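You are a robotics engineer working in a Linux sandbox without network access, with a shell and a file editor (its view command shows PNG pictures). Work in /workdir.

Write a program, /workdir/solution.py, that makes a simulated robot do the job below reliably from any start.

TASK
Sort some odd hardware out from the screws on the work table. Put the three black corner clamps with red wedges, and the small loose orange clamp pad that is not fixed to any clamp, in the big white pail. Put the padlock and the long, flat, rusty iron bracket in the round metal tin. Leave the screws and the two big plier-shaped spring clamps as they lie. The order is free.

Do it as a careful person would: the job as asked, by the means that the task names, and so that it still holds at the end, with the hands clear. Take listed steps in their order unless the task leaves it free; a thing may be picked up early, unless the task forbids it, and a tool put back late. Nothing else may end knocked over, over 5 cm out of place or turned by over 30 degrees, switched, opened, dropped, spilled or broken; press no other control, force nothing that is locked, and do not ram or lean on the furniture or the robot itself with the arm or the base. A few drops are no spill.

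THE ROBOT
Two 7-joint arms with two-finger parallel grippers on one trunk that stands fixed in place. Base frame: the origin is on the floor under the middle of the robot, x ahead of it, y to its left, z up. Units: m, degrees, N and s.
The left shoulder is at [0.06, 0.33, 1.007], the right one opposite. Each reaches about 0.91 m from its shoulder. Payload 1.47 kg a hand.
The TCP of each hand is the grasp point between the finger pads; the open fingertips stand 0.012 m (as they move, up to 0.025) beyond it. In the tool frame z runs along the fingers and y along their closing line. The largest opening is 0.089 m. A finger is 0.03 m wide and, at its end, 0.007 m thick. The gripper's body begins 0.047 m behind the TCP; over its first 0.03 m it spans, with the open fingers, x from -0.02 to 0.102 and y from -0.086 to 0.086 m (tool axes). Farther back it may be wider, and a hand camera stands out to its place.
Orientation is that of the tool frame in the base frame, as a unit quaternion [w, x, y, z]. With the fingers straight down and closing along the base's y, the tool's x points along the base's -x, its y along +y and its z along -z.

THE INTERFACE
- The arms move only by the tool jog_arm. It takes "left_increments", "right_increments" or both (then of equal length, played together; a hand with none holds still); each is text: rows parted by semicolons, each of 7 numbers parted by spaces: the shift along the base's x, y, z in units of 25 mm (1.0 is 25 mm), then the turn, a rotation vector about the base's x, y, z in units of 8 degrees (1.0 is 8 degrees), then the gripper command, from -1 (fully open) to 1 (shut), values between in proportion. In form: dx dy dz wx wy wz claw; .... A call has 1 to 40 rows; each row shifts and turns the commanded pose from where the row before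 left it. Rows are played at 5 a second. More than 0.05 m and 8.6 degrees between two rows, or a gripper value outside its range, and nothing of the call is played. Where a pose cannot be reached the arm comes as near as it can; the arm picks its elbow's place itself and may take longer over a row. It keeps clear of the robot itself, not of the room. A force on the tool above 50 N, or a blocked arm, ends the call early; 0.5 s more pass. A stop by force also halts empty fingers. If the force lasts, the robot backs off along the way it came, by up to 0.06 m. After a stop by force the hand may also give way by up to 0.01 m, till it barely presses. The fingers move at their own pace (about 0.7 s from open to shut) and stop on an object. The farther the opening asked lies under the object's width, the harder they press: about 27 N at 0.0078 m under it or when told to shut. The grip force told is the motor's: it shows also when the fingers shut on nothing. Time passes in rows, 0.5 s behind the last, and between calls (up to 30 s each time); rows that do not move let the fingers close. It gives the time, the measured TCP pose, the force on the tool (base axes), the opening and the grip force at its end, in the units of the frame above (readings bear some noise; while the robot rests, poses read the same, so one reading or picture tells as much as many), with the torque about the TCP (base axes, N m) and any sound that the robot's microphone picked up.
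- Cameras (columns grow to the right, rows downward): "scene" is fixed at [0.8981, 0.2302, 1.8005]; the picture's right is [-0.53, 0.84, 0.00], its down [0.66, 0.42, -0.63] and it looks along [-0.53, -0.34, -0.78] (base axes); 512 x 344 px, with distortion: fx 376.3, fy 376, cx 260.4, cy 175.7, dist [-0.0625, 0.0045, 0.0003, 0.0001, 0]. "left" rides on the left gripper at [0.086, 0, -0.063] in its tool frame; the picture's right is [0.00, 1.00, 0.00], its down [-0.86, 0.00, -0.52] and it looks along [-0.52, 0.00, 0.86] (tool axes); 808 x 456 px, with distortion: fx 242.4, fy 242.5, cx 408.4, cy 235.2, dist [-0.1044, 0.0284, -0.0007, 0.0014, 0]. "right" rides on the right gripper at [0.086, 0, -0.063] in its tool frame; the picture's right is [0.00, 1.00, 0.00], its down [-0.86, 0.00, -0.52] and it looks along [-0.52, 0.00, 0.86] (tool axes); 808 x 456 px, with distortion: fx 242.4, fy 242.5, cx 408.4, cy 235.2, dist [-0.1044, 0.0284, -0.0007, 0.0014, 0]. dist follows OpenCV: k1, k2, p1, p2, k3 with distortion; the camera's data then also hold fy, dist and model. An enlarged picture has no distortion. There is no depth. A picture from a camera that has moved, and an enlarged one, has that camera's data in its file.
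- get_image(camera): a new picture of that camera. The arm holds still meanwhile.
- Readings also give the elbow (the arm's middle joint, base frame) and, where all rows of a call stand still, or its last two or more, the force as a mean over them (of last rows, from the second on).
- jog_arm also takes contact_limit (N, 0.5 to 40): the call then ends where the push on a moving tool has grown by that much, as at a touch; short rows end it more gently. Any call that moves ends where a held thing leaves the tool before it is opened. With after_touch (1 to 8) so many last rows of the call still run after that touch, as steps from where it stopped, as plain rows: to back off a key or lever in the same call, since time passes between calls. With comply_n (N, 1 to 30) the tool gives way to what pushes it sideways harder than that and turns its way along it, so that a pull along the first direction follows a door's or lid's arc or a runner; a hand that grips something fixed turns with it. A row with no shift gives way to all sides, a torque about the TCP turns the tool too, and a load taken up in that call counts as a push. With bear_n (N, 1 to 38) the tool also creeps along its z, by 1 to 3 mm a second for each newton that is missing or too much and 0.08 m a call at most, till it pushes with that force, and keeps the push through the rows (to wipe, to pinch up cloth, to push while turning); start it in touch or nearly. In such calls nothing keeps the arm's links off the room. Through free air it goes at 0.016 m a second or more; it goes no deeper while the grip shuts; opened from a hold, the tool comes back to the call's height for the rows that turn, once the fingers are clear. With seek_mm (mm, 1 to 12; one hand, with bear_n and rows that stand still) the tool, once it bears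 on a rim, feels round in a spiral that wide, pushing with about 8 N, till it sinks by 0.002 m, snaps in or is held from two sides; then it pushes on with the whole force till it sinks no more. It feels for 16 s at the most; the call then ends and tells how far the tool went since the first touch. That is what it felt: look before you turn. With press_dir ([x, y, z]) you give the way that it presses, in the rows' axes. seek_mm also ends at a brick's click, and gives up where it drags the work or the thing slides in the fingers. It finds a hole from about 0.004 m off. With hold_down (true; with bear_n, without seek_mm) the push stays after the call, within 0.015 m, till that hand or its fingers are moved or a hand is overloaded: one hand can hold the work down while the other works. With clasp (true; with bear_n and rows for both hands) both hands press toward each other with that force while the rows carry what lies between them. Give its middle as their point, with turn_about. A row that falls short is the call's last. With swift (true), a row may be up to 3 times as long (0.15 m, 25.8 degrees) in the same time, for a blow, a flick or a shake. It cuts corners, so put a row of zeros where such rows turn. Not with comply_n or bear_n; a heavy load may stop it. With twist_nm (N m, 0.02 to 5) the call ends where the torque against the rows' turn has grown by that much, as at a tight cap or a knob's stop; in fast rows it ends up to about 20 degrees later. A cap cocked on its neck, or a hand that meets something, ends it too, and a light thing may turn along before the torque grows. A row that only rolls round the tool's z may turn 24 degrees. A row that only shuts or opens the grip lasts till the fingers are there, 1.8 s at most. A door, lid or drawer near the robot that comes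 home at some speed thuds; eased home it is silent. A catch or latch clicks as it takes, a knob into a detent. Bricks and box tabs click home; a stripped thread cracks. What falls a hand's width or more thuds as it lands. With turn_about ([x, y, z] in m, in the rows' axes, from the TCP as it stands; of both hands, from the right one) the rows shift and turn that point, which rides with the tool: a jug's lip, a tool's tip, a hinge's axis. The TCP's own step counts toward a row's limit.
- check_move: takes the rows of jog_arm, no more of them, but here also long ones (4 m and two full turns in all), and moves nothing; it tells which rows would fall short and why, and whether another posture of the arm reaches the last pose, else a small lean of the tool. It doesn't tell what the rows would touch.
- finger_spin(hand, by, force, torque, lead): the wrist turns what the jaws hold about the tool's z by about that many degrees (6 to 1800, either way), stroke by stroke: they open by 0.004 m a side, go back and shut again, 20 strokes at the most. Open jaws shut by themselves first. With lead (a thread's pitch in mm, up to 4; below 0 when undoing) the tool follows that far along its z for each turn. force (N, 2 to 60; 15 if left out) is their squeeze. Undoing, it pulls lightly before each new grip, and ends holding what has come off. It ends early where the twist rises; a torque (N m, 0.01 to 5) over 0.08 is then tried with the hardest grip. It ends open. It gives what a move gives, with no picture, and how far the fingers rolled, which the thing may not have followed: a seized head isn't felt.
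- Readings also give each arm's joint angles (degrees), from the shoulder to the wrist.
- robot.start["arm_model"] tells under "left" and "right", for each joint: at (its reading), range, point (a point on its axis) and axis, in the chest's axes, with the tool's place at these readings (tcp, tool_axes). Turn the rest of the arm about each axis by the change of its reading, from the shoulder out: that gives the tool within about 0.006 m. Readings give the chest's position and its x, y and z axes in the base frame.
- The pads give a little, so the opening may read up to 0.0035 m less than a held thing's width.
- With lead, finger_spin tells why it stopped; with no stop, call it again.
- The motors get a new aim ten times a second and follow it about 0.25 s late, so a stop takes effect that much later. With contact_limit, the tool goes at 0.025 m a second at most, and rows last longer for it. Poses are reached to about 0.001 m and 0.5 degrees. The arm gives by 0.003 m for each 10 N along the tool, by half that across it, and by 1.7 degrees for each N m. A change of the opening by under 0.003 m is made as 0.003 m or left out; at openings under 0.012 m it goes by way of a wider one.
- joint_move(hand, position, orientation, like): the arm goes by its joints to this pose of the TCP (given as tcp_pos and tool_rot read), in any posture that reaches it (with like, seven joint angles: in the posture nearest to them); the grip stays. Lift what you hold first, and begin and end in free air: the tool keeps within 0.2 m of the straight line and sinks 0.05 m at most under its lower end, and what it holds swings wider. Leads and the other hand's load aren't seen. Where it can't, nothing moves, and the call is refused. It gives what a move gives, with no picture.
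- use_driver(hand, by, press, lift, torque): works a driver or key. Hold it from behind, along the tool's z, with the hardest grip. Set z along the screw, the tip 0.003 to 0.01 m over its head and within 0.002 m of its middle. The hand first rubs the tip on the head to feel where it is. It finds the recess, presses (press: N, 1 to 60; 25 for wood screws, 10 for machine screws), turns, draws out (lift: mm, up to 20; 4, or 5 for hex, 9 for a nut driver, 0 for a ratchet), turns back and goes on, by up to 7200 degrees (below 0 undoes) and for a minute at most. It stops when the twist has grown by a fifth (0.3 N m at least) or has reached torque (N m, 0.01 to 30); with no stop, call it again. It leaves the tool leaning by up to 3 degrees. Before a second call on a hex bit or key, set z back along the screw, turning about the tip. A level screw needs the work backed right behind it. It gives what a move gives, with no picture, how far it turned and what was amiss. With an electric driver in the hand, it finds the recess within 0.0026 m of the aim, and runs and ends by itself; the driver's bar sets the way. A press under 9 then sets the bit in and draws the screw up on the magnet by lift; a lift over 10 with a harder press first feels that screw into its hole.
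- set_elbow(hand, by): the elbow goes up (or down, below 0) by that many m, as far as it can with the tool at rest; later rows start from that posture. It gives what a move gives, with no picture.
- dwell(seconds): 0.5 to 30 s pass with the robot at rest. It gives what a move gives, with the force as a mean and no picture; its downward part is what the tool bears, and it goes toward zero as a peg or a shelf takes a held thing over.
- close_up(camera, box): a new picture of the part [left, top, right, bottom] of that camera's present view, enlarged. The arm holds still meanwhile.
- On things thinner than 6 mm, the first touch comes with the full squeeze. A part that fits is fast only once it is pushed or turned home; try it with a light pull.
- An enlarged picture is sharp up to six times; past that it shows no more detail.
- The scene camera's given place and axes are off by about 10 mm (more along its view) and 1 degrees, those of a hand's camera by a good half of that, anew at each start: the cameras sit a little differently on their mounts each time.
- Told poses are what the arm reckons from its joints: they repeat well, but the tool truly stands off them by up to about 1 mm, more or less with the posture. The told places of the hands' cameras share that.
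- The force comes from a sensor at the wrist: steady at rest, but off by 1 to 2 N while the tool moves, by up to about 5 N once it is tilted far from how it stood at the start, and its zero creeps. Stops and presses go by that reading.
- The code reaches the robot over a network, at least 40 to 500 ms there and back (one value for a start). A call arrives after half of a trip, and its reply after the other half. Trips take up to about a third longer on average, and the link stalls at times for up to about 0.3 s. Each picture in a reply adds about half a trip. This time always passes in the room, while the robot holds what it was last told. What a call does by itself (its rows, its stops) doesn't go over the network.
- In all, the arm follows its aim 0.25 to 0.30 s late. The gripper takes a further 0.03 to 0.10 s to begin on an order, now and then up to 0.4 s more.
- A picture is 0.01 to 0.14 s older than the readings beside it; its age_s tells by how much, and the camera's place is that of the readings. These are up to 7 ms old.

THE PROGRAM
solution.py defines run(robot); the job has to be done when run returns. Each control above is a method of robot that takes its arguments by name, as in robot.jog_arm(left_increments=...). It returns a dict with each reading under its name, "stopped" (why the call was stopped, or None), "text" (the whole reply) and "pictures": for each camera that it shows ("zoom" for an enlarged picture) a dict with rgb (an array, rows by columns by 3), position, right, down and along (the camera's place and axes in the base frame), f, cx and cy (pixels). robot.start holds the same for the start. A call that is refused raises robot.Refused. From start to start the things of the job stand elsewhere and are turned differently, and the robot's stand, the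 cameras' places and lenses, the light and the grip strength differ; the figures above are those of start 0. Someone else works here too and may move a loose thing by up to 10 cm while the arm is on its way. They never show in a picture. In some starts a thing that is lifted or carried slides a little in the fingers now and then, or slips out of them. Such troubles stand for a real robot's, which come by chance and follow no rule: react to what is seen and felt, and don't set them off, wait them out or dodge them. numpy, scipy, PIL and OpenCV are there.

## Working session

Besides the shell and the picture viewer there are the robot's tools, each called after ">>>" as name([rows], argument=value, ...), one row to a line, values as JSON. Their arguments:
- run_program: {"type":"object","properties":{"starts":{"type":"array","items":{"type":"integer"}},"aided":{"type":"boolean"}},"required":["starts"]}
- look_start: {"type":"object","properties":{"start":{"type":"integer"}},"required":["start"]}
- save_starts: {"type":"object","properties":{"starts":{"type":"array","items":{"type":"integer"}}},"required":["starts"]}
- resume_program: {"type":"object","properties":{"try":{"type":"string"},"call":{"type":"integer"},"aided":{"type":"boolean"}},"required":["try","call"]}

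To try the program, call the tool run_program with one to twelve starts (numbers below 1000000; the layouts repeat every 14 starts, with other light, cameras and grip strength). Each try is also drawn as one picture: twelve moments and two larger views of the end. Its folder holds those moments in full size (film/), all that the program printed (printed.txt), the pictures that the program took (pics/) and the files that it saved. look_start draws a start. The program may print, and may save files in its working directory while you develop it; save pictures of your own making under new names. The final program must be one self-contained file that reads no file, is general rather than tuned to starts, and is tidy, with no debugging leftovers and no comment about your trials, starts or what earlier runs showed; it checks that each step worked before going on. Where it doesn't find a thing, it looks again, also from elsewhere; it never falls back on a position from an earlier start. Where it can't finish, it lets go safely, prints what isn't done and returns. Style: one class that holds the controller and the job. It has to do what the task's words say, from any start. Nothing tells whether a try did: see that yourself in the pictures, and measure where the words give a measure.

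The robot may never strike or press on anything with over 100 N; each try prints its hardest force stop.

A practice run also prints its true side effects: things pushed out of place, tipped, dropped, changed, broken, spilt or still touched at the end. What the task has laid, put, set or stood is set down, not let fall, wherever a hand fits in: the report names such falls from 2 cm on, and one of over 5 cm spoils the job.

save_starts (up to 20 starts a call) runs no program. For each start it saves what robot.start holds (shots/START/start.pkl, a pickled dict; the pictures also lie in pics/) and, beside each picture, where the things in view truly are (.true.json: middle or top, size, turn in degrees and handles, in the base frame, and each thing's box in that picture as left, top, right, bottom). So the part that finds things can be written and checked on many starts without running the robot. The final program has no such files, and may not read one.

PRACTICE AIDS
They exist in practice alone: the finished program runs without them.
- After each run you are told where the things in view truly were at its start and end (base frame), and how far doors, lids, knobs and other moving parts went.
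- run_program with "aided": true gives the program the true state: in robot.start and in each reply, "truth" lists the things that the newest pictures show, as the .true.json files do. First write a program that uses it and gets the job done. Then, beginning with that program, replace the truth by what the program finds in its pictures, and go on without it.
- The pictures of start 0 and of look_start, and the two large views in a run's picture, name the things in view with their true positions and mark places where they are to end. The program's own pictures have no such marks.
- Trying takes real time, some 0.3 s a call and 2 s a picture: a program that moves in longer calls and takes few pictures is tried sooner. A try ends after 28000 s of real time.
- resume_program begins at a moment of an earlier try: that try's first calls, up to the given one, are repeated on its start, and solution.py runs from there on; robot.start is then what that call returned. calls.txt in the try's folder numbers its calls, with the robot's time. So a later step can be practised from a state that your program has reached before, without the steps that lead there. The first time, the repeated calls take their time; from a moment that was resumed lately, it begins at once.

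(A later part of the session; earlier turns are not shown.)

```bash
cd /workdir; sed -n 680,1100p dev/sol.py; cat dev/tail.py; cat dev/mk.sh dev/brief.sh
```

```text
    def arrived_in(self, part, container):
        """Whether a look into the container shows more of the part's colour than before."""
        place = self.stands[container.name].place + 0.015 * UP
        view = self.look_down(place, 2.5 * container.wall)
        reach = int(0.85 * container.wall / MM)
        shown = warp(view.features[part.colour], homography(view, place - np.array([reach, reach, 0]) * MM, MM),
                     (2 * reach + 1, 2 * reach + 1))
        area = shown[np.hypot(*np.indices(shown.shape) - reach) < reach].sum()
        before, self.shown[part.name] = self.shown.get(part.name, 0), area
        return area > before + part.shows

    # ------------------------------------------------------------ picking up

    def way_down(self, pose):
        hover = drawn_back(pose, self.HOVER)
        return [within_reach(np.r_[hover[:2], z, hover[3:]])
                for z in np.linspace(self.table + self.ABOVE_ALL, hover[2], 5)]

    def has_way(self, pose, opening):
        """Whether the hand comes down to this pose clear of the tall things."""
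        walls, boxes = self.walls(), hand_boxes(opening)
        walls = walls[apart(walls.T, pose) < 0.2]
        room = np.where(walls[:, 2] > self.table + 0.06, 0.012, 0.004)
        return all((gaps(walls, stop, boxes) > room).all() for stop in [pose] + self.way_down(pose))

    def stances(self, point, yaw, width):
        """Poses with a clear way down and both fingertips at this point's level, the most upright first."""
        for pitch, roll in self.LEANS:
            pose = within_reach(np.r_[point + 0.07 * UP, yaw, (pitch * heading(yaw) + roll * heading(yaw + 90))[:2]])
            axes = turn_of(pose).as_matrix()
            pose[:3] = point - fingertip(width) * axes[:, 2] - abs(axes[2, 1]) * width / 2 * UP
            if self.has_way(pose, width + 0.010):
                yield pose, (pitch ** 2 + 4 * (pose[4:] @ heading(yaw + 90)[:2]) ** 2) / 50

    def grasps_at(self, fit, stance, width, clutter):
        """Variants of a stance, each with a cost for what lies in the fingers' way and for a poorer hold."""
        own, axes = surface_of(fit), turn_of(stance).as_matrix()
        spare = stance[2] + axes[2] @ (0, 0, fingertip(width)) - np.abs(axes[2]) @ (0.010, width / 2 + 0.007, 0)
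        spare -= self.table + 2.5 * MM
        depths = [depth for depth in (0, 4 * MM, 8 * MM) if depth < spare] or [spare]
        for slide, depth, (room, risk) in product(self.SLIDES, depths, self.ROOMS):
            pose, opening = moved(stance, slide * heading(stance[3]) - depth * UP), min(width + 2 * room, FULL_OPENING)
            if gaps(own, pose, hand_boxes(opening)).min() < 1.5 * MM:
                continue
            near = np.clip(1 - gaps(clutter, pose, hand_boxes(opening, width)) / (4 * MM), 0, 1.5)
            cost = (near ** 2).sum() + risk + (slide / (7 * MM)) ** 2 + abs(wrist_angle(pose)) / 300
            cost += (depths[-1] - depth) / (8 * MM) + (min(depth, 0) / (2 * MM)) ** 2
            cost += 12 * sum(apart(pose, other.pose) < 0.006 and abs(wrapped(2 * (pose[3] - other.pose[3]))) < 30
                             for other in self.failed)
            yield SimpleNamespace(fit=fit, pose=pose, width=width, opening=opening, cost=cost, missed=False)

    def grasps_on(self, fit, clutter):
        """All ways to grip one part."""
        clutter = clutter[cKDTree(surface_of(fit)[:, :2]).query(clutter[:, :2])[0] > 5.5 * MM]
        clutter = clutter[apart(clutter.T, fit.place) < 0.12]
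        for point, line, width, drawback in fit.shape.part.grips:
            point, line = in_base(fit, np.array(point) * MM), (about_z(fit.yaw) * fit.shape.tip).apply(line)
            for yaw in bearing(line) + np.arange(-630, 360, 180):
                if abs(line[2]) < 0.15 and abs(wrist_angle(np.r_[point, yaw])) < WRIST_LIMIT:
                    for stance, awkward in islice(self.stances(point, yaw, width * MM), 3):
                        for grasp in self.grasps_at(fit, stance, width * MM, clutter):
                            grasp.cost += drawback + awkward
                            yield grasp

    def plan(self, fits, views):
        """The cheapest grasp on any of the parts."""
        seen, grasps = raised_points(views, self.table), []
        for fit in fits:
            if apart(fit.place, views[-1].place) < 0.07:
                others = [surface_of(other) for other in fits if other is not fit]
                grasps += self.grasps_on(fit, thinned(np.vstack([seen] + others)))
        for grasp in sorted(grasps, key=lambda grasp: grasp.cost):
            if self.has_way(grasp.pose, grasp.opening):
                return grasp
        raise RuntimeError('there is no room for the hand')

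    def pick(self, grasp):
        fit = grasp.fit
        way = self.way_down(grasp.pose)
        self.opening = grasp.opening
        self.move(way[0])
        self.tidy_elbow()
        self.move(*way[1:], rest=1)
        again = refine([self.picture(fit.place + 0.01 * UP, 2.4 * fit.shape.radius)], fit, 0.008)
        across = heading(grasp.pose[3] + 90)
        off = (again.place - fit.place) @ across
        if again.score < 0.5 * fit.score or abs(off) > 0.004 or apart(again.place, fit.place) > 0.007:
            raise RuntimeError('it is no longer where it was seen')
        fit.place, grasp.pose = fit.place + off * across, moved(grasp.pose, off * across)
        corners = in_base(fit, np.vstack([solid for solid, _ in fit.shape.part.solids]))
        self.failed.append(grasp)
        self.move(drawn_back(grasp.pose, self.HOVER), step=0.01)
        self.move(grasp.pose, step=0.005, contact_limit=4)
        if self.state['stopped']:
            if self.pose()[2] > grasp.pose[2] + 0.003:
                raise RuntimeError('the fingers met something on the way down')
            self.move(drawn_back(self.pose(), 0.0015))
        grasp.pose = self.pose()
        grasp.load = turn_of(grasp.pose).inv().apply(corners - grasp.pose[:3])
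        self.set_fingers(0)
        if not self.holds() or not -0.006 < self.state['right_width'] - grasp.width < 0.004:
            grasp.missed = True
            self.set_fingers(grasp.opening)
            raise RuntimeError('the fingers did not close on it as planned')
        self.grasp = grasp
        self.move(within_reach(drawn_back(grasp.pose, 0.075)), step=0.02)
        if not self.holds():
            raise RuntimeError('it slipped from the fingers')
        self.failed.pop()

    # ------------------------------------------------------------ putting down

    def ways_in(self, container):
        """Ways to hold the load over the container: the hand's pose there, less the container's place."""
        grasp, centre = self.grasp, self.stands[container.name].place
        turn, keep = turn_of(grasp.pose), azimuth(centre) - azimuth(grasp.pose)
        for spin in keep + np.arange(-180, 180, 30):
            cost = abs(spin - keep) * 5e-5
            if container is PAIL:
                # With the camera trailing, the hand gets nearest to the wall before it has to rise.
                cost += 0.015 * heading(grasp.pose[3] + spin) @ heading(bearing(self.inland - centre))
            if grasp.fit.shape.part is BRACKET:
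                # Longer than the tin is wide, it goes in aslant with its free end first.
                plate, end = in_base(grasp.fit, np.array([[-55.5, -2, 1], [55.5, -2, 1]]) * MM)
                way = bearing(end - plate) + spin
                slant = Rotation.from_rotvec(40 * heading(way + 90), degrees=True) * about_z(spin) * turn
                pose = pose_of(np.zeros(3), slant, grasp.pose[3] + spin)
                aim, offset = turn.inv().apply(end - grasp.pose[:3]), 0.026 * heading(way)
                yield pose, aim, offset, cost + 0.0004 * (pose[4:] @ heading(azimuth(centre))[:2])
                continue
            # The hand goes deepest in the container's middle, as long as the load keeps clear of the wall.
            for share in (1, 0.6, 0.3):
                aim = share * (grasp.load.min(0) + grasp.load.max(0)) / 2
                if share == 1 or apart(grasp.load.T, aim).max() < container.wall - 0.007:
                    yield np.r_[np.zeros(3), grasp.pose[3] + spin, 0, 0], aim, np.zeros(3), cost - 0.002 * share

    def plan_release(self, container):
        """The poses above the container and as deep in it as the hand goes."""
        stand, load, walls, options = self.stands[container.name], self.grasp.load, self.walls(), []
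        boxes = hand_boxes(min(self.state['right_width'] + container.spread, FULL_OPENING))

        def holding(pose, aim, offset, lowest):
            for _ in range(3):
                turn = turn_of(pose)
                place = stand.place + offset - turn.apply(aim)
                pose = within_reach(np.r_[place[:2], self.table + lowest - turn.apply(load)[:, 2].min(), pose[3:]])
            return pose

        for pose, aim, offset, cost in self.ways_in(container):
            above = holding(pose, aim, offset, container.height + container.over)
            if abs(wrist_angle(above)) > WRIST_LIMIT or gaps(walls, above, boxes).min() < 0.02:
                continue
            deepest = above
            floor = above[2] - container.over - container.height + 0.004
            while deepest[2] > floor and gaps(walls, deepest, boxes).min() > container.room:
                deepest = moved(deepest, -0.002 * UP)
            options.append((cost + deepest[2] - above[2], above, moved(deepest, 0.002 * UP)))
        if not options:
            raise RuntimeError('there is no room for the hand at the %s' % container.name)
        return min(options, key=lambda option: option[0])[1:]

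    def carry(self, container, above):
        """Carry the load to `above`, low and over the table's inner part, so that a slip does little harm."""
        start, target = self.pose(), self.stands[container.name].place
        if container is TIN:
            self.travel(np.r_[above[:2], max(start[2], above[2]), above[3:]])
            return
        foot = np.r_[above[:2], start[2], above[3:]]
        while not all(self.is_clear(pose) for pose in np.linspace(foot, np.r_[foot[:2], above[2:]], 6)):
            foot = moved(foot, 0.005 * heading(bearing(self.inland - target)))
        stops = [foot]
        if TIN.name in self.stands:
            tin = self.stands[TIN.name].place
            if min(apart(tin, pose) for pose in np.linspace(start, foot, 20)[3:]) < TIN.wall + 0.03:
                beside = tin + (TIN.wall + 0.05) * heading(bearing(self.inland - tin))
                stops.insert(0, np.r_[beside[:2], start[2], (start[3:] + foot[3:]) / 2])
        self.travel(*stops)
        self.move(np.r_[foot[:2], above[2:]], above)

    def put_in(self, container):
        above, _ = self.plan_release(container)
        self.carry(container, above)
        self.move(above, rest=1)
        if not self.holds():
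            raise RuntimeError('it slipped from the fingers')
        self.check_stand(container)
        above, deepest = self.plan_release(container)
        if apart(above, self.pose()) > 0.01 or abs(above[3] - self.pose()[3]) > 10:
            self.travel(np.r_[above[:2], self.pose()[2], above[3:]])
        self.move(above, step=0.02)
        self.move(deepest, step=0.004, contact_limit=2.5)
        pose = self.pose()
        lowest = pose[2] + turn_of(pose).apply(self.grasp.load)[:, 2].min()
        if not self.holds():
            raise RuntimeError('it slipped from the fingers')
        if lowest > self.table + container.height - 0.022 or apart(pose, deepest) > 0.006:
            self.move(above)
            raise RuntimeError('it did not go into the %s' % container.name)
        if self.state['stopped']:
            self.move(moved(pose, 0.0015 * UP))
        self.grasp = None
        self.set_fingers(self.state['right_width'] + container.spread)
        back = drawn_back(self.pose(), 0.03)
        self.move(back, moved(back, 0.04 * UP), step=0.015)

    def let_go(self):
        """After a failed step: set down what is held where it came from, open the fingers and rise."""
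        try:
            if self.grasp and self.holds():
                above = within_reach(drawn_back(self.grasp.pose, 0.075))
                self.travel(np.r_[above[:2], max(above[2], self.pose()[2]), above[3:]])
                self.move(above)
                self.move(self.grasp.pose, step=0.005, contact_limit=3)
        except (RuntimeError, self.robot.Refused) as trouble:
            print('could not take it back:', trouble)
        if self.opening == 0:
            self.set_fingers(self.state['right_width'] + 0.01)
        self.grasp = None
        if self.pose()[2] < self.table + 0.08:
            self.move(drawn_back(self.pose(), self.HOVER), contact_limit=20)
        pose = self.pose()
        self.move(within_reach(np.r_[pose[:2], max(pose[2], self.table + self.ABOVE_ALL), pose[3:]]), contact_limit=20)
        self.untwist()

    # ------------------------------------------------------------ the job itself

    def fetch(self, part, container, fits, views):
        """Try to bring one of these parts in.  Tells whether it left the hand over the container."""
        leads = self.leads[part.name]
        try:
            grasp = self.plan(fits, views)
            self.pick(grasp)
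            leads[:] = [lead for lead in leads if apart(lead, grasp.fit.place) > 0.02]
            self.put_in(container)
            return True
        except (RuntimeError, self.robot.Refused) as trouble:
            print('%s: %s' % (part.name, trouble))
            carried, lost, place = self.grasp, self.grasp and not self.holds(), self.pose()
            if carried:
                leads.insert(0, np.r_[place[:2], self.table] if lost else carried.fit.place)
            self.let_go()
            return lost and apart(place, self.stands[container.name].place) < container.wall + 0.05

    def put_away(self, part, container, count):
        """Bring so many such parts into their container.  Gives how many are still missing there."""
        arrived = hidden = surveys = 0
        for _ in range(count + self.SPARE_TRIES):
            try:
                found = container.name in self.stands and self.locate(part, container)
                if found:
                    surveys = 0
                    if self.fetch(part, container, *found):
                        seen = self.arrived_in(part, container)
                        arrived, hidden = arrived + seen, hidden + (not seen)
                elif surveys < 2:
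                    self.survey(np.array([0.04, 0.04, 0.02]) * surveys)
                    surveys += 1
                else:
                    # What was let go over the container and is nowhere on the table lies hidden in it.
                    return max(0, count - arrived - hidden)
            except (RuntimeError, self.robot.Refused) as trouble:
                print('looking for the %s: %s' % (part.name, trouble))
                self.let_go()
            if arrived == count:
                break
        return count - arrived

    def run(self):
        self.park_left_arm()
        self.survey()
        if PAIL.name in self.stands:
            self.inland = np.mean(self.leads_for(CLAMP, PAIL)[:3] or [self.WORK_MIDDLE], 0)
        missing = [(self.put_away(part, container, count), part.name, container.name) for part, container, count in JOB]
        for entry in missing:
            if entry[0]:
                print('not done: %d x %s missing in the %s' % entry)
        if not any(count for count, _, _ in missing):
            print('all sorted')


def run(robot):
    Sorter(robot).run()


# ======== dev only
import pickle, time, traceback, sys
DROPS = 0
def run(robot):
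    RNG = np.random.default_rng()
    s = Sorter(robot); log = []; T = {}
    F = open('detail.txt', 'w')
    def say(*a):
        print('%.0f' % s.state['t'], *a, file=F, flush=True)
        if (a[0] in ('JUMP', 'MOVE') or 'touch' in a[0]) and not DROPS or a[0] == '==' and a[2]: print('%.0f' % s.state['t'], *a)
    cu = robot.close_up
    class P:
        start = robot.start; Refused = robot.Refused
        def __getattr__(self, n): return getattr(robot, n)
        def jog_arm(self, **k):
            names = [x.name for x in traceback.extract_stack()[-7:]]
            if DROPS and 'carry' in names and 'travel' in names and T.get('drop'):
                T['drop'] = False; rows = k['right_increments'].split(';'); n = RNG.integers(0, len(rows))
                claw = ' %.3f' % max(-1, 1 - 2 * (s.state['right_width'] + 0.02) / FULL_OPENING)
                r = robot.jog_arm(right_increments=';'.join(rows[:n] + [x.rsplit(' ', 1)[0] + claw for x in rows[n:n + 3]]))
                r = robot.jog_arm(right_increments='0 0 0 0 0 0 1'); r['stopped'] = 'own drop'
                say('DROP', T['part'], np.round(r['right_tcp_pos'], 3)); return r
            return robot.jog_arm(**k)
        def close_up(self, **k):
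            r = cu(**k); f = sys._getframe(2); names = []
            while f and len(names) < 8: names.append(f.f_code.co_name); f = f.f_back
            tag = next((n for n in names if n in ('survey', 'inspect', 'pick', 'check_stand', 'arrived_in')), '?')
            p = dict(r['pictures']['zoom']); p['rgb'] = cv2.imencode('.png', p['rgb'])[1]
            log.append(dict(tag=tag, pic=p, truth=r.get('truth'), mount=s.mount.copy(), table=s.table, state=dict(s.state, pictures=None, text=None, arm_model=None, truth=None), part=T.get('part')))
            T['truth'] = r.get('truth')
            for x in T['truth'] or []:
                if x['name'] in TRUE.values() and x['name'] != 'corner clamp' and not s.grasp:
                    old = T.get(x['name']); T[x['name']] = x['centre'], s.state['t']
                    if old and apart(old[0], x['centre']) > 0.02 and tag != 'arrived_in': say('JUMP', x['name'], old, x['centre'], tag)
            return r
    s.robot = P()
    TRUE = {'corner clamp': 'corner clamp', 'loose clamp pad': 'orange clamp pad', 'padlock': 'padlock', 'iron bracket': 'rusty iron bracket', 'white pail': 'white pail', 'metal tin': 'sorting tin', 'glass bottle': 'glass bottle'}
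    def err(f):
        l = [t for t in T.get('truth') or [] if t['name'] == TRUE[f.shape.part.name]]
        k = [x is f.shape for x in s.shapes[f.shape.part.name]].index(True); txt = '%.2f r%d (%.3f,%.3f,%d)' % (f.score, k, *f.place[:2], f.yaw)
        if l:
            t = min(l, key=lambda t: apart(t['centre'], f.place)); txt += ' e(%.1f,%.1f,%d,t%d)' % (*(f.place - t['centre'])[:2] * 1000, wrapped(f.yaw - t.get('yaw', 0)), t.get('tilt', 0))
        return txt
    def wrap(name, after=None, before=None):
        f = getattr(s, name)
        def g(*a, **k):
            if before: before(*a)
            r = f(*a, **k)
            if after: after(r, *a)
            return r
        setattr(s, name, g)
    J = lambda: np.round(s.state['right_joint angles']).astype(int).tolist()
    wrap('survey', lambda r, *a: say('survey table %.4f' % s.table, np.round(s.mount * 1000, 1), [err(f) for f in s.stands.values()]))
    wrap('put_away', lambda r, p, c, n: say('==', p.name, r), lambda p, c, n: T.update(part=p.name, drop=True))
    wrap('locate', lambda r, *a: say('located', r and [err(f) for f in r[0]]))
    wrap('plan', lambda g, *a: say('plan cost %.1f w %.0f open %.0f' % (g.cost, g.width * 1000, g.opening * 1000), np.round(g.pose, 3).tolist(), 'tip %.0f' % (1000 * (g.pose[2] - s.table - fingertip(g.width)))))
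    wrap('set_fingers', lambda r, o: say('fingers', round(o, 3), s.state['right_width'], 'z %.4f' % s.pose()[2], s.state['right_ft_force'], J()))
    wrap('check_stand', lambda r, c: say('stand', err(s.stands[c.name])))
    wrap('arrived_in', lambda r, p, c: say('arrived', r, round(s.shown[p.name]), [(t['centre'], t.get('tilt')) for t in T.get('truth') or [] if t['name'] == TRUE[p.name]]))
    mv = s.move
    def move(*a, **k):
        try: return mv(*a, **k)
        except RuntimeError: say('MOVE', np.round(a[-1], 3).tolist(), np.round(s.pose(), 3).tolist(), J(), s.state['right_width'], [x.name for x in traceback.extract_stack()[-4:-1]]); raise
        finally:
            if s.state.get('heard'): say('heard', s.state['heard'])
            if s.state['stopped'] and 'contact_limit' in k: say('touch at +%.1f' % (1000 * (s.pose()[2] - a[-1][2])), s.state['right_ft_force'], s.state['stopped'][-30:])
    s.move = move
    global refine
    rf = refine
    def refine(views, fit, *a):
        r = rf(views, fit, *a)
        if len(views) == 1: say('hover', err(r), 'shift', np.round((r.place - fit.place)[:2] * 1000, 1))
        return r
    wrap('put_in', lambda r, c: T.update(drop=True))
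    wrap('carry', lambda r, c, a: say('carried', np.round(a, 3).tolist(), J()))
    import builtins
    if DROPS: globals()['print'] = lambda *a, **k: builtins.print(*a, **(k or (dict(file=F, flush=True) if not str(a[0]).startswith(('not done', 'all', 'Trace')) else {})))
    try: s.run()
    except Exception: print(traceback.format_exc()[-900:])
    pickle.dump(log, open('log.pkl', 'wb'))
cd /workdir; cat dev/sol.py dev/tail.py | sed "s/^DROPS = 0/DROPS = ${1:-0}/" > solution.py
grep -v "survey table\|stand \|carried\|fingers 0\.\|heard\|the fingers did not\|own drop" runs/$1/detail.txt | sed 's/, as far along as the tool got//; s/corner clamp/clamp/; s/loose clamp pad/pad/; s/\(arrived [A-Za-z]* [0-9]*\).*/\1/; s/ z 0.*//; s/ shift.*//; s/plan cost/plan/' | cut -c1-${2:-130}
```

```bash
cd /workdir; bash dev/brief.sh 017_start8 150 | tail -n +45 | head -90
```

```text
390 fingers 0 0.0521
392 DROP clamp [ 0.612 -0.135  0.907]
395 MOVE [0.504, -0.047, 0.906, -206.624, 0.0, 0.0] [0.612, -0.135, 0.907, -96.333, 3.064, -4.798] [25, 24, -5, 95, -4, 59, -60] 0.0 ['g', 'carry', 't
412 located ['0.63 r0 (0.592,-0.191,109) e(0.7,-1.0,0,t0)', '0.38 r0 (0.565,-0.232,267) e(-11.8,12.5,89,t0)']
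412 plan 2.4 w 76 open 89 [0.596, -0.19, 0.824, -161.0, 0.0, 0.0] tip 8
418 hover 0.47 r0 (0.590,-0.190,107) e(-0.8,-0.5,-2,t0)
423 touch at +17.7 [0.0, 0.1, 0.8] 
clamp: the fingers met something on the way down
441 located ['0.63 r0 (0.591,-0.191,109) e(0.4,-0.9,0,t0)', '0.59 r0 (0.577,-0.245,177) e(0.4,-0.4,-1,t0)']
441 plan 2.6 w 52 open 66 [0.563, -0.245, 0.84, -183.0, 0.0, 0.0] tip 19
448 hover 0.48 r0 (0.576,-0.245,177) e(-0.6,-0.4,-1,t0)
453 fingers 0 0.0521
475 arrived True 3441
484 located ['0.65 r0 (0.591,-0.191,108) e(0.4,-0.9,-1,t0)']
484 plan 2.3 w 76 open 89 [0.588, -0.192, 0.824, -162.0, 0.0, 0.0] tip 8
490 hover 0.50 r0 (0.590,-0.191,107) e(-0.6,-0.9,-2,t0)
496 fingers 0 0.0759
498 DROP clamp [ 0.521 -0.064  0.897]
502 MOVE [0.511, -0.046, 0.897, -218.304, 0.0, 0.0] [0.521, -0.064, 0.897, -211.324, 0.362, 0.018] [38, 16, -9, 109, 3, 55, 59] 0.0 ['g', 'carry', 'tr
527 located ['0.52 r0 (0.565,-0.112,111) e(-3.3,-3.2,-4,t14)']
527 plan 2.0 w 76 open 89 [0.565, -0.112, 0.824, -159.0, 0.0, 0.0] tip 8
533 hover 0.38 r0 (0.561,-0.114,113) e(-6.8,-4.7,-2,t14)
539 fingers 0 0.0766
561 arrived True 6375
561 located None
608 located ['0.40 r1 (0.729,-0.187,150) e(-2.5,2.0,1,t166)']
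608 plan 20.9 w 52 open 66 [0.705, -0.174, 0.83, -30.0, 27.713, -16.0] tip 9
620 hover 0.25 r1 (0.722,-0.183,148) e(-9.5,6.0,-1,t166)
clamp: it is no longer where it was seen
639 located ['0.41 r1 (0.728,-0.187,150) e(-2.5,2.0,1,t166)']
639 plan 20.9 w 52 open 66 [0.705, -0.174, 0.83, -30.0, 27.713, -16.0] tip 9
650 hover 0.25 r1 (0.721,-0.183,148) e(-9.5,6.0,-1,t166)
clamp: it is no longer where it was seen
669 located ['0.40 r1 (0.729,-0.188,149) e(-2.0,1.5,0,t166)']
669 plan 12.0 w 52 open 66 [0.709, -0.175, 0.831, -31.0, 20.572, -12.361] tip 10
680 hover 0.29 r1 (0.723,-0.183,149) e(-7.5,5.5,0,t166)
685 fingers 0 0.0521
687 DROP clamp [ 0.544 -0.059  0.899]
695 MOVE [0.536, -0.055, 0.899, -176.318, 0.0, 0.0] [0.544, -0.059, 0.899, -169.673, 0.85, -0.498] [28, 19, 2, 104, -2, 56, 20] 0.0 ['g', 'carry', 'tr
720 located ['0.64 r0 (0.508,-0.033,52) e(0.7,-0.5,1,t2)']
720 plan 3.5 w 76 open 89 [0.509, -0.034, 0.823, -218.0, -6.304, 4.925] tip 8
728 hover 0.49 r0 (0.505,-0.029,48) e(-1.8,2.5,-3,t2)
734 fingers 0 0.0766
755 arrived False 5346
755 located None
781 == clamp 1
781 == clamp 1
794 located ['0.71 r0 (0.636,-0.337,230) e(-0.0,1.0,-2,t0)']
794 plan 13.8 w 38 open 48 [0.639, -0.34, 0.828, -220.0, -6.128, 5.142] tip 5
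801 hover 0.63 r0 (0.635,-0.336,229) e(-1.0,2.0,-3,t0)
806 fingers 0 0.038
808 DROP padlock [ 0.57  -0.304  0.909]
811 MOVE [0.417, -0.219, 0.918, -201.464, 0.0, 0.0] [0.57, -0.304, 0.909, -213.75, -3.722, 3.525] [37, 17, -39, 108, 16, 63, 25] 0.0 ['g', 'carry', 't
836 located ['0.70 r0 (0.642,-0.343,227) e(-0.1,0.9,-2,t0)']
836 plan 1.8 w 38 open 52 [0.64, -0.342, 0.828, -223.0, 0.0, 0.0] tip 5
843 hover 0.64 r0 (0.641,-0.343,227) e(-0.6,0.9,-2,t0)
849 fingers 0 0.038
869 arrived True 40
869 == padlock 0
882 located ['0.82 r0 (0.462,-0.079,192) e(-0.5,-0.5,-1,t0)']
882 plan 0.4 w 3 open 17 [0.515, -0.067, 0.829, -258.0, 0.0, 0.0] tip 5
891 hover 0.86 r0 (0.463,-0.078,192) e(0.5,-0.0,-1,t0)
896 fingers 0 0.002
898 DROP iron bracket [ 0.493 -0.09   0.919]
900 MOVE [0.381, -0.198, 0.978, -120.975, -34.448, 19.943] [0.493, -0.09, 0.919, -234.106, -6.018, 3.845] [25, 10, 1, 112, 7, 62, 77] 0.0 ['g', 'carry
926 located ['0.87 r0 (0.460,-0.091,198) e(-0.5,-0.9,0,t0)']
926 plan 0.3 w 3 open 17 [0.512, -0.074, 0.829, -252.0, 0.0, 0.0] tip 5
934 hover 0.86 r0 (0.461,-0.090,198) e(-0.0,-0.4,0,t0)
939 fingers 0 0.002
960 arrived True 906
960 == iron bracket 0
```

```bash
cd /workdir; bash dev/brief.sh 017_start9 150 | head -150; ls runs/017_start9; cat dev/g.py
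```

```text
62 located ['0.85 r0 (0.448,-0.323,101) e(-0.5,-1.5,0,t0)']
62 plan 0.3 w 12 open 26 [0.448, -0.323, 0.829, -259.0, 0.0, 0.0] tip 4
68 hover 0.62 r0 (0.449,-0.323,99) e(-0.0,-1.5,-2,t0)
74 fingers 0 0.012
76 DROP pad [ 0.56  -0.019  0.905]
81 MOVE [0.559, 0.008, 0.904, -241.789, 0.0, 0.0] [0.56, -0.019, 0.905, -243.5, -0.097, 0.06] [10, 28, 27, 92, -14, 63, 104] 0.0 ['g', 'carry', 'trave
94 JUMP orange clamp pad ([0.449, -0.322, 0.807], 68.5) [0.454, -0.07, 0.808] inspect
100 located None
144 located ['0.80 r3 (0.453,-0.070,175) e(-0.5,0.0,55,t90)']
144 plan 0.3 w 14 open 28 [0.454, -0.071, 0.831, -59.728, 0.0, 0.0] tip 6
151 hover 0.66 r3 (0.455,-0.071,176) e(1.0,-1.0,56,t90)
157 fingers 0 0.0141
185 arrived True 227
185 == pad 0
201 located ['0.63 r0 (0.644,-0.140,108) e(0.5,-1.8,0,t0)', '0.61 r0 (0.694,-0.111,300) e(0.0,-1.8,0,t0)', '0.58 r0 (0.627,-0.197,177) e(0.5,-2.3,-1,t
201 plan 2.0 w 52 open 66 [0.702, -0.124, 0.834, -60.0, 4.0, -6.928] tip 11
211 hover 0.51 r0 (0.696,-0.112,299) e(1.5,-3.3,-1,t0)
218 fingers 0 0.0521
219 DROP clamp [ 0.611 -0.044  0.908]
225 MOVE [0.553, 0.005, 0.908, -209.29, 1.29, 1.529] [0.611, -0.044, 0.908, -149.48, 2.434, -1.951] [49, 34, -28, 84, 14, 65, -11] 0.0 ['g', 'carry', 
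242 located ['0.62 r0 (0.644,-0.140,108) e(0.2,-2.4,0,t0)', '0.45 r0 (0.647,-0.057,199) e(-1.8,-0.4,-2,t16)']
242 plan 2.3 w 76 open 89 [0.647, -0.057, 0.825, -71.0, 0.0, 0.0] tip 8
251 hover 0.32 r0 (0.647,-0.064,194) e(-2.3,-7.4,-7,t16)
clamp: it is no longer where it was seen
270 located ['0.63 r0 (0.644,-0.140,108) e(0.1,-2.2,0,t0)', '0.59 r0 (0.627,-0.197,177) e(0.1,-2.2,-1,t0)', '0.43 r0 (0.647,-0.057,200) e(-2.4,0.3,0,t
270 plan 3.2 w 52 open 62 [0.638, -0.122, 0.842, -72.0, 0.0, 0.0] tip 19
280 hover 0.57 r0 (0.645,-0.141,108) e(1.1,-3.2,0,t0)
286 fingers 0 0.0521
312 arrived True 2886
323 located ['0.61 r0 (0.627,-0.197,177) e(0.1,-1.7,-1,t0)']
323 plan 2.9 w 52 open 66 [0.612, -0.196, 0.842, -183.0, 0.0, 0.0] tip 19
330 hover 0.50 r0 (0.626,-0.197,178) e(-0.9,-2.2,0,t0)
337 fingers 0 0.0521
338 DROP clamp [ 0.6   -0.143  0.916]
342 MOVE [0.56, 0.012, 0.915, -239.397, 2.628, 3.016] [0.6, -0.143, 0.916, -197.248, 0.165, 0.323] [49, 26, -36, 97, 17, 62, 25] 0.0 ['g', 'carry', 't
369 located ['0.47 r0 (0.647,-0.058,199) e(-1.9,-1.3,-1,t16)']
369 plan 0.5 w 52 open 66 [0.633, -0.063, 0.838, -161.0, 0.0, 0.0] tip 15
376 hover 0.32 r0 (0.646,-0.060,198) e(-2.9,-2.8,-2,t16)
382 fingers 0 0.0557
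404 arrived True 4469
404 located None
455 located ['0.60 r0 (0.586,-0.193,170) e(0.0,-1.5,0,t0)']
455 plan 1.1 w 24 open 38 [0.604, -0.196, 0.828, -190.0, 0.0, 0.0] tip 3
462 hover 0.48 r0 (0.584,-0.193,168) e(-2.0,-1.5,-2,t0)
468 fingers 0 0.026
469 DROP clamp [ 0.59  -0.11   0.912]
473 MOVE [0.57, 0.003, 0.902, -216.19, 0.695, 0.719] [0.59, -0.11, 0.912, -201.451, 0.247, 0.07] [35, 23, -15, 97, 6, 61, 40] 0.0 ['g', 'carry', 'trav
500 located ['0.49 r4 (0.598,-0.187,211) e(0.3,-0.9,-45,t90)']
500 plan 0.2 w 34 open 48 [0.594, -0.197, 0.837, -101.923, 0.0, 0.0] tip 12
508 hover 0.41 r4 (0.599,-0.187,210) e(0.8,-0.9,-46,t90)
514 fingers 0 0.042
536 located ['0.46 r4 (0.600,-0.187,212) e(-0.2,-1.4,-45,t90)']
536 plan 1.5 w 34 open 48 [0.597, -0.189, 0.837, -100.923, 0.0, 0.0] tip 12
543 hover 0.37 r4 (0.601,-0.187,210) e(1.3,-1.4,-47,t90)
550 fingers 0 0.042
572 located ['0.43 r4 (0.602,-0.188,213) e(-0.2,-0.9,-45,t90)']
572 plan 0.5 w 34 open 48 [0.597, -0.202, 0.837, -99.923, 0.0, 0.0] tip 12
581 hover 0.40 r4 (0.604,-0.188,208) e(2.3,-0.9,-50,t90)
587 fingers 0 0.042
609 located ['0.43 r4 (0.606,-0.189,213) e(-0.2,-1.9,-45,t90)']
609 plan 0.5 w 34 open 48 [0.603, -0.195, 0.837, -99.923, 0.0, 0.0] tip 12
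617 hover 0.40 r4 (0.607,-0.188,211) e(1.3,-0.9,-47,t90)
624 fingers 0 0.0424
637 == clamp 1
637 == clamp 1
650 located ['0.72 r0 (0.686,-0.299,63) e(0.5,-3.0,-1,t0)']
650 plan 0.1 w 38 open 52 [0.695, -0.304, 0.83, -207.0, 0.0, 0.0] tip 5
656 hover 0.63 r0 (0.686,-0.298,62) e(-0.0,-2.0,-2,t0)
662 fingers 0 0.038
664 DROP padlock [ 0.572 -0.231  0.913]
667 MOVE [0.474, -0.173, 0.916, -188.067, 0.0, 0.0] [0.572, -0.231, 0.913, -196.325, 0.13, 0.097] [30, 13, -21, 110, 6, 57, 23] 0.0 ['g', 'carry', 'tr
679 JUMP padlock ([0.686, -0.296, 0.808], 655.5) [0.64, -0.284, 0.819] inspect
717 MOVE [0.88, 0.09, 1.174, -152.879, 100.575, 51.514] [0.866, 0.026, 1.131, -152.615, 90.352, 41.6] [20, 82, 51, 22, -10, -20, -43] 0.0101 ['look_do
looking for the padlock: the arm fell short
722 MOVE [0.773, 0.137, 1.083, -152.879, 44.297, 27.119] [0.829, 0.07, 1.115, -153.057, 76.104, 37.499] [23, 65, 43, 35, 63, -20, -100] 0.0101 ['look_
looking for the padlock: the arm fell short
734 MOVE [0.88, 0.09, 1.174, -152.879, 100.575, 51.514] [0.866, 0.028, 1.131, -153.009, 90.931, 41.688] [20, 84, 84, 24, -13, -19, -74] 0.0101 ['look_
looking for the padlock: the arm fell short
738 MOVE [0.773, 0.137, 1.084, -152.879, 44.297, 27.119] [0.829, 0.071, 1.119, -152.764, 77.2, 38.172] [22, 68, 56, 32, 57, -23, -108] 0.0101 ['look_d
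looking for the padlock: the arm fell short
750 MOVE [0.88, 0.09, 1.174, -152.879, 100.575, 51.514] [0.867, 0.027, 1.128, -152.975, 88.22, 40.106] [26, 82, 64, 13, 6, -14, -73] 0.0101 ['look_dow
looking for the padlock: the arm fell short
755 MOVE [0.773, 0.137, 1.083, -152.879, 44.297, 27.119] [0.836, 0.063, 1.116, -152.865, 80.338, 38.983] [21, 78, 107, 25, 30, -27, -135] 0.0101 ['loo
looking for the padlock: the arm fell short
769 MOVE [0.88, 0.09, 1.174, -152.879, 100.575, 51.514] [0.866, 0.029, 1.13, -153.05, 90.792, 41.613] [20, 84, 91, 23, -13, -19, -80] 0.0101 ['look_do
looking for the padlock: the arm fell short
773 MOVE [0.773, 0.137, 1.084, -152.879, 44.297, 27.119] [0.83, 0.07, 1.116, -152.996, 77.665, 38.251] [21, 70, 64, 31, 52, -24, -112] 0.0101 ['look_d
looking for the padlock: the arm fell short
774 == padlock 1
774 == padlock 1
794 located ['0.82 r0 (0.460,-0.066,26) e(-0.5,-2.0,0,t0)']
794 plan 0.3 w 3 open 17 [0.412, -0.09, 0.83, -64.0, 0.0, 0.0] tip 5
798 MOVE [0.412, -0.09, 1.091, -64.0, 0.0, 0.0] [0.407, -0.097, 1.092, -109.592, 7.027, 4.958] [-19, 44, 102, 86, 130, -95, -175] 0.0167 ['put_away', 
iron bracket: the arm fell short
812 located ['0.81 r0 (0.460,-0.066,26) e(-0.5,-2.0,0,t0)']
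812 plan 0.3 w 3 open 17 [0.412, -0.09, 0.83, -64.0, 0.0, 0.0] tip 5
815 MOVE [0.412, -0.09, 1.091, -64.0, 0.0, 0.0] [0.406, -0.096, 1.092, -109.592, 7.319, 4.743] [-19, 44, 101, 86, 130, -95, -175] 0.0167 ['put_away', 
iron bracket: the arm fell short
829 located ['0.81 r0 (0.461,-0.066,26) e(-0.0,-2.0,0,t0)']
829 plan 0.3 w 3 open 17 [0.412, -0.09, 0.83, -64.0, 0.0, 0.0] tip 5
833 MOVE [0.412, -0.09, 1.091, -64.0, 0.0, 0.0] [0.407, -0.096, 1.093, -109.686, 7.327, 4.739] [-19, 44, 101, 85, 130, -95, -175] 0.0167 ['put_away', 
iron bracket: the arm fell short
846 located ['0.82 r0 (0.460,-0.066,26) e(-0.5,-2.0,0,t0)']
846 plan 0.3 w 3 open 17 [0.412, -0.09, 0.83, -64.0, 0.0, 0.0] tip 5
849 MOVE [0.412, -0.09, 1.091, -64.0, 0.0, 0.0] [0.406, -0.096, 1.092, -109.592, 7.0, 4.798] [-19, 44, 101, 85, 130, -95, -175] 0.0167 ['put_away', 'f
iron bracket: the arm fell short
863 located ['0.82 r0 (0.460,-0.066,26) e(-0.5,-2.0,0,t0)']
863 plan 0.3 w 3 open 17 [0.412, -0.09, 0.83, -64.0, 0.0, 0.0] tip 5
866 MOVE [0.412, -0.09, 1.091, -64.0, 0.0, 0.0] [0.407, -0.096, 1.092, -109.941, 7.274, 4.819] [-19, 44, 101, 86, 130, -95, -175] 0.0167 ['put_away', 
iron bracket: the arm fell short
880 located ['0.81 r0 (0.461,-0.066,26) e(-0.0,-2.0,0,t0)']
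880 plan 0.3 w 3 open 17 [0.412, -0.09, 0.83, -64.0, 0.0, 0.0] tip 5
884 MOVE [0.412, -0.09, 1.091, -64.0, 0.0, 0.0] [0.407, -0.097, 1.092, -109.432, 6.956, 5.063] [-19, 44, 102, 86, 130, -95, -176] 0.0167 ['put_away', 
iron bracket: the arm fell short
897 located ['0.80 r0 (0.460,-0.066,26) e(-0.5,-2.0,0,t0)']
897 plan 0.3 w 3 open 17 [0.412, -0.09, 0.83, -64.0, 0.0, 0.0] tip 5
900 MOVE [0.412, -0.09, 1.091, -64.0, 0.0, 0.0] [0.407, -0.096, 1.092, -109.686, 6.915, 4.73] [-19, 44, 101, 85, 130, -95, -175] 0.0167 ['put_away', '
iron bracket: the arm fell short
914 located ['0.83 r0 (0.460,-0.066,26) e(-0.5,-2.0,0,t0)']
914 plan 0.3 w 3 open 17 [0.412, -0.09, 0.83, -64.0, 0.0, 0.0] tip 5
918 MOVE [0.412, -0.09, 1.091, -64.0, 0.0, 0.0] [0.406, -0.097, 1.091, -109.592, 7.121, 5.024] [-19, 44, 102, 86, 130, -94, -175] 0.0167 ['put_away', 
iron bracket: the arm fell short
932 located ['0.82 r0 (0.460,-0.066,26) e(-0.5,-2.0,0,t0)']
932 plan 0.3 w 3 open 17 [0.412, -0.09, 0.83, -64.0, 0.0, 0.0] tip 5
935 MOVE [0.412, -0.09, 1.091, -64.0, 0.0, 0.0] [0.406, -0.097, 1.093, -109.846, 7.041, 4.944] [-19, 44, 102, 86, 130, -95, -175] 0.0167 ['put_away', 
iron bracket: the arm fell short
936 == iron bracket 1
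936 == iron bracket 1
calls.txt
detail.txt
film
film.png
log.pkl
pics
printed.txt
solution.py
"""helpers for logs of the new format"""
import sys,pickle,time; sys.path.insert(0,'/workdir/dev')
import numpy as np, cv2
import sol as S
np.set_printoptions(precision=3,suppress=True,linewidth=200)
class R0:
    start=pickle.load(open('/workdir/shots/0/start.pkl','rb'))
    class Refused(Exception): pass
PARTS={p.name:(p,c) for p,c,_ in S.JOB}
def load(run): return pickle.load(open(f'/workdir/runs/{run}/log.pkl','rb'))
def view(e,mount=None):
    p=dict(e['pic']); p['rgb']=cv2.imdecode(p['rgb'],1); return S.make_view(p,e['mount'] if mount is None else mount)
_s=None
def sorter(L):
    """a Sorter after the first survey"""
    s=S.Sorter(R0); n=len(S.Sorter.SURVEY); s.mount=L[n]['mount']; s.table=L[n]['table']; s.overview=[1]
    it=iter([view(e,s.mount) for e in L[:n]]); s.look_from=lambda *a,**k: next(it); s.survey(); return s
def inspections(L):
    k=0; out=[]
    while k<len(L):
        if L[k]['tag']=='inspect': out.append(k); k+=3
        else: k+=1
    return out
def inspect(s,L,k):
    it=iter([view(e) for e in L[k:k+3]]); s.look_from=lambda *a,**k: next(it)
    v=view(L[k+2]); c=np.r_[v.place[:2],s.table]
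    return s.inspect(c),c
def fits_of(s,views,c,part,cont):
    rough=s.search(views,part,cont,c,0.075,1.5e-3,0.7*part.sure)
    return S.distinct([f for f in (S.refine(views,f) for f in S.distinct(rough,0.1)) if f.score>=part.sure])[:None if part is S.CLAMP else 1]
def draw(s,views,c,fits,grasps=(),half=0.08,step=0.00025,level=0.008):
    corner=c-np.array([half,half,-level]); n=int(2*half/step)
    im=S.warp(views[-1].rgb,S.homography(views[-1],corner,step),(n,n)); raw=im.copy()
    px=lambda p:(int((p[1]-corner[1])/step),int((p[0]-corner[0])/step))
    for p in S.thinned(S.raised_points(views,s.table)):
        h=min(1,(p[2]-s.table)/0.04); cv2.circle(im,px(p),2,tuple(int(x) for x in cv2.applyColorMap(np.uint8([[255*h]]),cv2.COLORMAP_JET)[0,0][::-1]),-1)
    for f in fits:
        for solid,_ in f.shape.part.solids:
            cv2.polylines(im,[cv2.convexHull(np.array([px(p) for p in S.in_base(f,solid)]))],True,(255,255,255),1)
    for g in grasps:
        T=S.turn_of(g.pose)
        for b in S.hand_boxes(g.opening,g.width)[[0,6]]:
            q=[g.pose[:3]+T.apply([x,y,b[4]]) for x,y in ((b[0],b[2]),(b[1],b[2]),(b[1],b[3]),(b[0],b[3]))]
            cv2.polylines(im,[np.array([px(p) for p in q])],True,(0,255,0),1)
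    return np.hstack([raw,im])[::-1,::-1,::-1]
```

```bash
cd /workdir; bash dev/brief.sh 017_start10 135 | awk 'NR>0' | grep -v "hover\|^[0-9]* plan" | uniq -f1 | head -120
```

```text
60 located ['0.85 r0 (0.490,-0.356,307) e(-1.0,-1.5,0,t0)']
70 fingers 0 0.018
72 DROP pad [ 0.612 -0.046  0.903]
77 MOVE [0.612, -0.046, 0.903, -217.815, 0.744, 0.668] [0.612, -0.046, 0.903, -217.704, 0.802, 0.574] [170, -44, -126, 82, -37, 71, 85]
106 JUMP orange clamp pad ([0.491, -0.355, 0.807], 65.5) [0.611, -0.125, 0.806] inspect
111 located None
151 located ['0.54 r3 (0.610,-0.128,279) e(-1.5,-2.5,55,t90)']
160 touch at +15.6 [0.4, 0.1, 1.0] 
pad: the fingers met something on the way down
178 located ['0.53 r3 (0.610,-0.128,277) e(-1.5,-2.5,53,t90)']
187 touch at +15.5 [0.1, -0.1, 1.2] 
pad: the fingers met something on the way down
200 JUMP rusty iron bracket ([0.563, -0.079, 0.806], 183.1) [0.554, -0.05, 0.806] inspect
205 located ['0.53 r3 (0.610,-0.128,279) e(-1.5,-2.5,55,t90)']
214 touch at +15.5 [-0.2, 0.2, 0.9] 
pad: the fingers met something on the way down
232 located ['0.53 r3 (0.610,-0.128,279) e(-1.5,-2.5,55,t90)']
241 touch at +16.9 [0.6, 0.2, 0.9] 
pad: the fingers met something on the way down
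259 located ['0.55 r3 (0.610,-0.127,277) e(-2.0,-2.0,54,t90)']
268 touch at +15.6 [0.2, 0.2, 0.1] 
pad: the fingers met something on the way down
286 located ['0.53 r3 (0.611,-0.127,277) e(-1.5,-2.0,54,t90)']
295 touch at +16.8 [0.1, -0.2, 0.9] 
pad: the fingers met something on the way down
313 located ['0.52 r3 (0.612,-0.127,277) e(-1.5,-3.0,54,t90)']
322 touch at +17.4 [-0.2, 0.0, 1.3] 
pad: the fingers met something on the way down
333 == pad 1
350 located ['0.64 r0 (0.695,-0.189,106) e(-0.7,-1.5,0,t0)', '0.61 r0 (0.743,-0.161,300) e(-1.2,-1.5,0,t0)', '0.58 r0 (0.676,-0.246,179
366 fingers 0 0.052
367 DROP clamp [ 0.698 -0.131  0.906]
371 MOVE [0.605, -0.052, 0.907, -210.816, 0.0, 0.0] [0.698, -0.131, 0.906, -113.001, 2.317, -0.802] [30, 44, -20, 67, 13, 70, -56] 0.0 
396 located ['0.65 r0 (0.694,-0.190,106) e(0.3,-0.9,1,t0)', '0.58 r0 (0.676,-0.246,177) e(-0.7,-1.4,-1,t0)']
409 fingers 0 0.052
433 arrived True 1830
440 located ['0.65 r0 (0.694,-0.190,106) e(0.3,-1.4,1,t0)']
452 fingers 0 0.0763
454 DROP clamp [ 0.674 -0.153  0.899]
457 MOVE [0.613, -0.041, 0.899, -224.466, 0.747, 0.665] [0.674, -0.153, 0.899, -178.854, 0.459, -0.11] [40, 41, -35, 76, 24, 69, 2] 0.0
482 located ['0.46 r2 (0.693,-0.091,279) e(1.1,-1.1,12,t87)']
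495 fingers 0 0.034
518 arrived True 4466
518 located None
613 == clamp 1
626 located ['0.73 r0 (0.740,-0.374,128) e(0.0,-1.0,-3,t0)']
639 fingers 0 0.038
641 DROP padlock [ 0.542 -0.231  0.916]
645 MOVE [0.519, -0.216, 0.916, -305.227, 0.0, 0.0] [0.542, -0.231, 0.916, -307.024, 0.512, -0.001] [41, 8, -30, 117, 5, 55, 135] 0.0 [
660 arrived False 0
675 located None
714 located ['0.47 r2 (0.664,-0.302,167) e(-1.5,-0.0,-178,t91)']
725 touch at +5.8 [-0.1, -0.4, -0.4] 
padlock: the fingers met something on the way down
745 located ['0.45 r2 (0.664,-0.302,167) e(-1.5,-0.0,-177,t91)']
756 fingers 0 0.0167
775 arrived False 1
803 MOVE [0.788, 0.3, 1.297, -139.122, 85.44, 73.952] [0.786, 0.178, 1.179, -139.278, 75.734, 54.377] [34, 72, 5, 23, 0, -9, -10] 0.024
looking for the padlock: the arm fell short
805 MOVE [0.666, 0.316, 1.087, -139.122, 49.659, 50.655] [0.785, 0.176, 1.181, -139.401, 76.566, 55.057] [34, 71, 6, 26, 0, -11, -10] 0
looking for the padlock: the arm fell short
807 MOVE [0.666, 0.316, 1.088, -139.122, 49.659, 50.655] [0.783, 0.175, 1.186, -139.407, 77.664, 55.697] [34, 72, 6, 24, -1, -12, -10] 
looking for the padlock: the arm fell short
809 MOVE [0.666, 0.316, 1.088, -139.122, 49.659, 50.655] [0.782, 0.174, 1.188, -139.09, 78.635, 56.54] [34, 73, 7, 23, -2, -13, -11] 0.
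looking for the padlock: the arm fell short
811 MOVE [0.666, 0.316, 1.088, -139.122, 49.659, 50.655] [0.78, 0.173, 1.192, -139.196, 79.894, 57.305] [34, 74, 10, 22, 0, -14, -15] 0
looking for the padlock: the arm fell short
812 == padlock 1
817 MOVE [0.41, -0.034, 1.103, -150.631, 13.072, 7.356] [0.779, 0.172, 1.192, -139.095, 80.885, 57.715] [34, 74, 17, 24, 0, -16, -22] 0
looking for the iron bracket: the arm fell short
819 MOVE [0.41, -0.034, 1.103, -150.631, 13.072, 7.356] [0.777, 0.17, 1.191, -139.204, 82.033, 58.704] [33, 75, 27, 22, -1, -17, -31] 0
looking for the iron bracket: the arm fell short
835 located ['0.85 r0 (0.553,-0.052,192) e(-1.0,-2.0,0,t0)']
838 MOVE [0.608, -0.052, 1.09, -258.0, -1.663, 7.825] [0.522, -0.078, 1.094, -177.119, 9.679, 7.822] [21, 45, 26, 31, 162, -94, -148] 0
iron bracket: the arm fell short
848 located ['0.87 r0 (0.552,-0.053,192) e(-1.5,-2.5,0,t0)']
852 MOVE [0.608, -0.053, 1.09, -258.0, -1.663, 7.825] [0.522, -0.078, 1.095, -177.579, 9.6, 7.667] [23, 45, 20, 29, 167, -95, -149] 0.0
iron bracket: the arm fell short
862 located ['0.84 r0 (0.552,-0.053,192) e(-1.5,-2.5,0,t0)']
866 MOVE [0.608, -0.053, 1.09, -258.0, -1.663, 7.825] [0.522, -0.078, 1.093, -177.234, 9.699, 7.355] [22, 45, 22, 30, 165, -94, -149] 0
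iron bracket: the arm fell short
876 located ['0.86 r0 (0.553,-0.053,192) e(-1.0,-2.5,0,t0)']
879 MOVE [0.608, -0.053, 1.09, -258.0, -1.663, 7.825] [0.522, -0.078, 1.094, -177.81, 9.501, 7.647] [21, 45, 27, 30, 161, -95, -147] 0.
iron bracket: the arm fell short
890 located ['0.86 r0 (0.552,-0.053,192) e(-1.5,-2.5,0,t0)']
893 MOVE [0.608, -0.053, 1.09, -258.0, -1.663, 7.825] [0.522, -0.078, 1.094, -177.119, 9.46, 7.474] [21, 46, 30, 29, 159, -96, -147] 0.
iron bracket: the arm fell short
902 located ['0.87 r0 (0.552,-0.053,192) e(-1.5,-2.5,0,t0)']
905 MOVE [0.608, -0.053, 1.09, -258.0, -1.663, 7.825] [0.521, -0.077, 1.095, -176.427, 9.642, 7.536] [21, 45, 26, 30, 162, -95, -149] 0
iron bracket: the arm fell short
915 located ['0.86 r0 (0.552,-0.053,192) e(-1.5,-2.5,0,t0)']
918 MOVE [0.608, -0.053, 1.09, -258.0, -1.663, 7.825] [0.521, -0.078, 1.095, -177.119, 9.796, 7.71] [20, 44, 28, 32, 160, -94, -147] 0.
iron bracket: the arm fell short
919 == iron bracket 1
```

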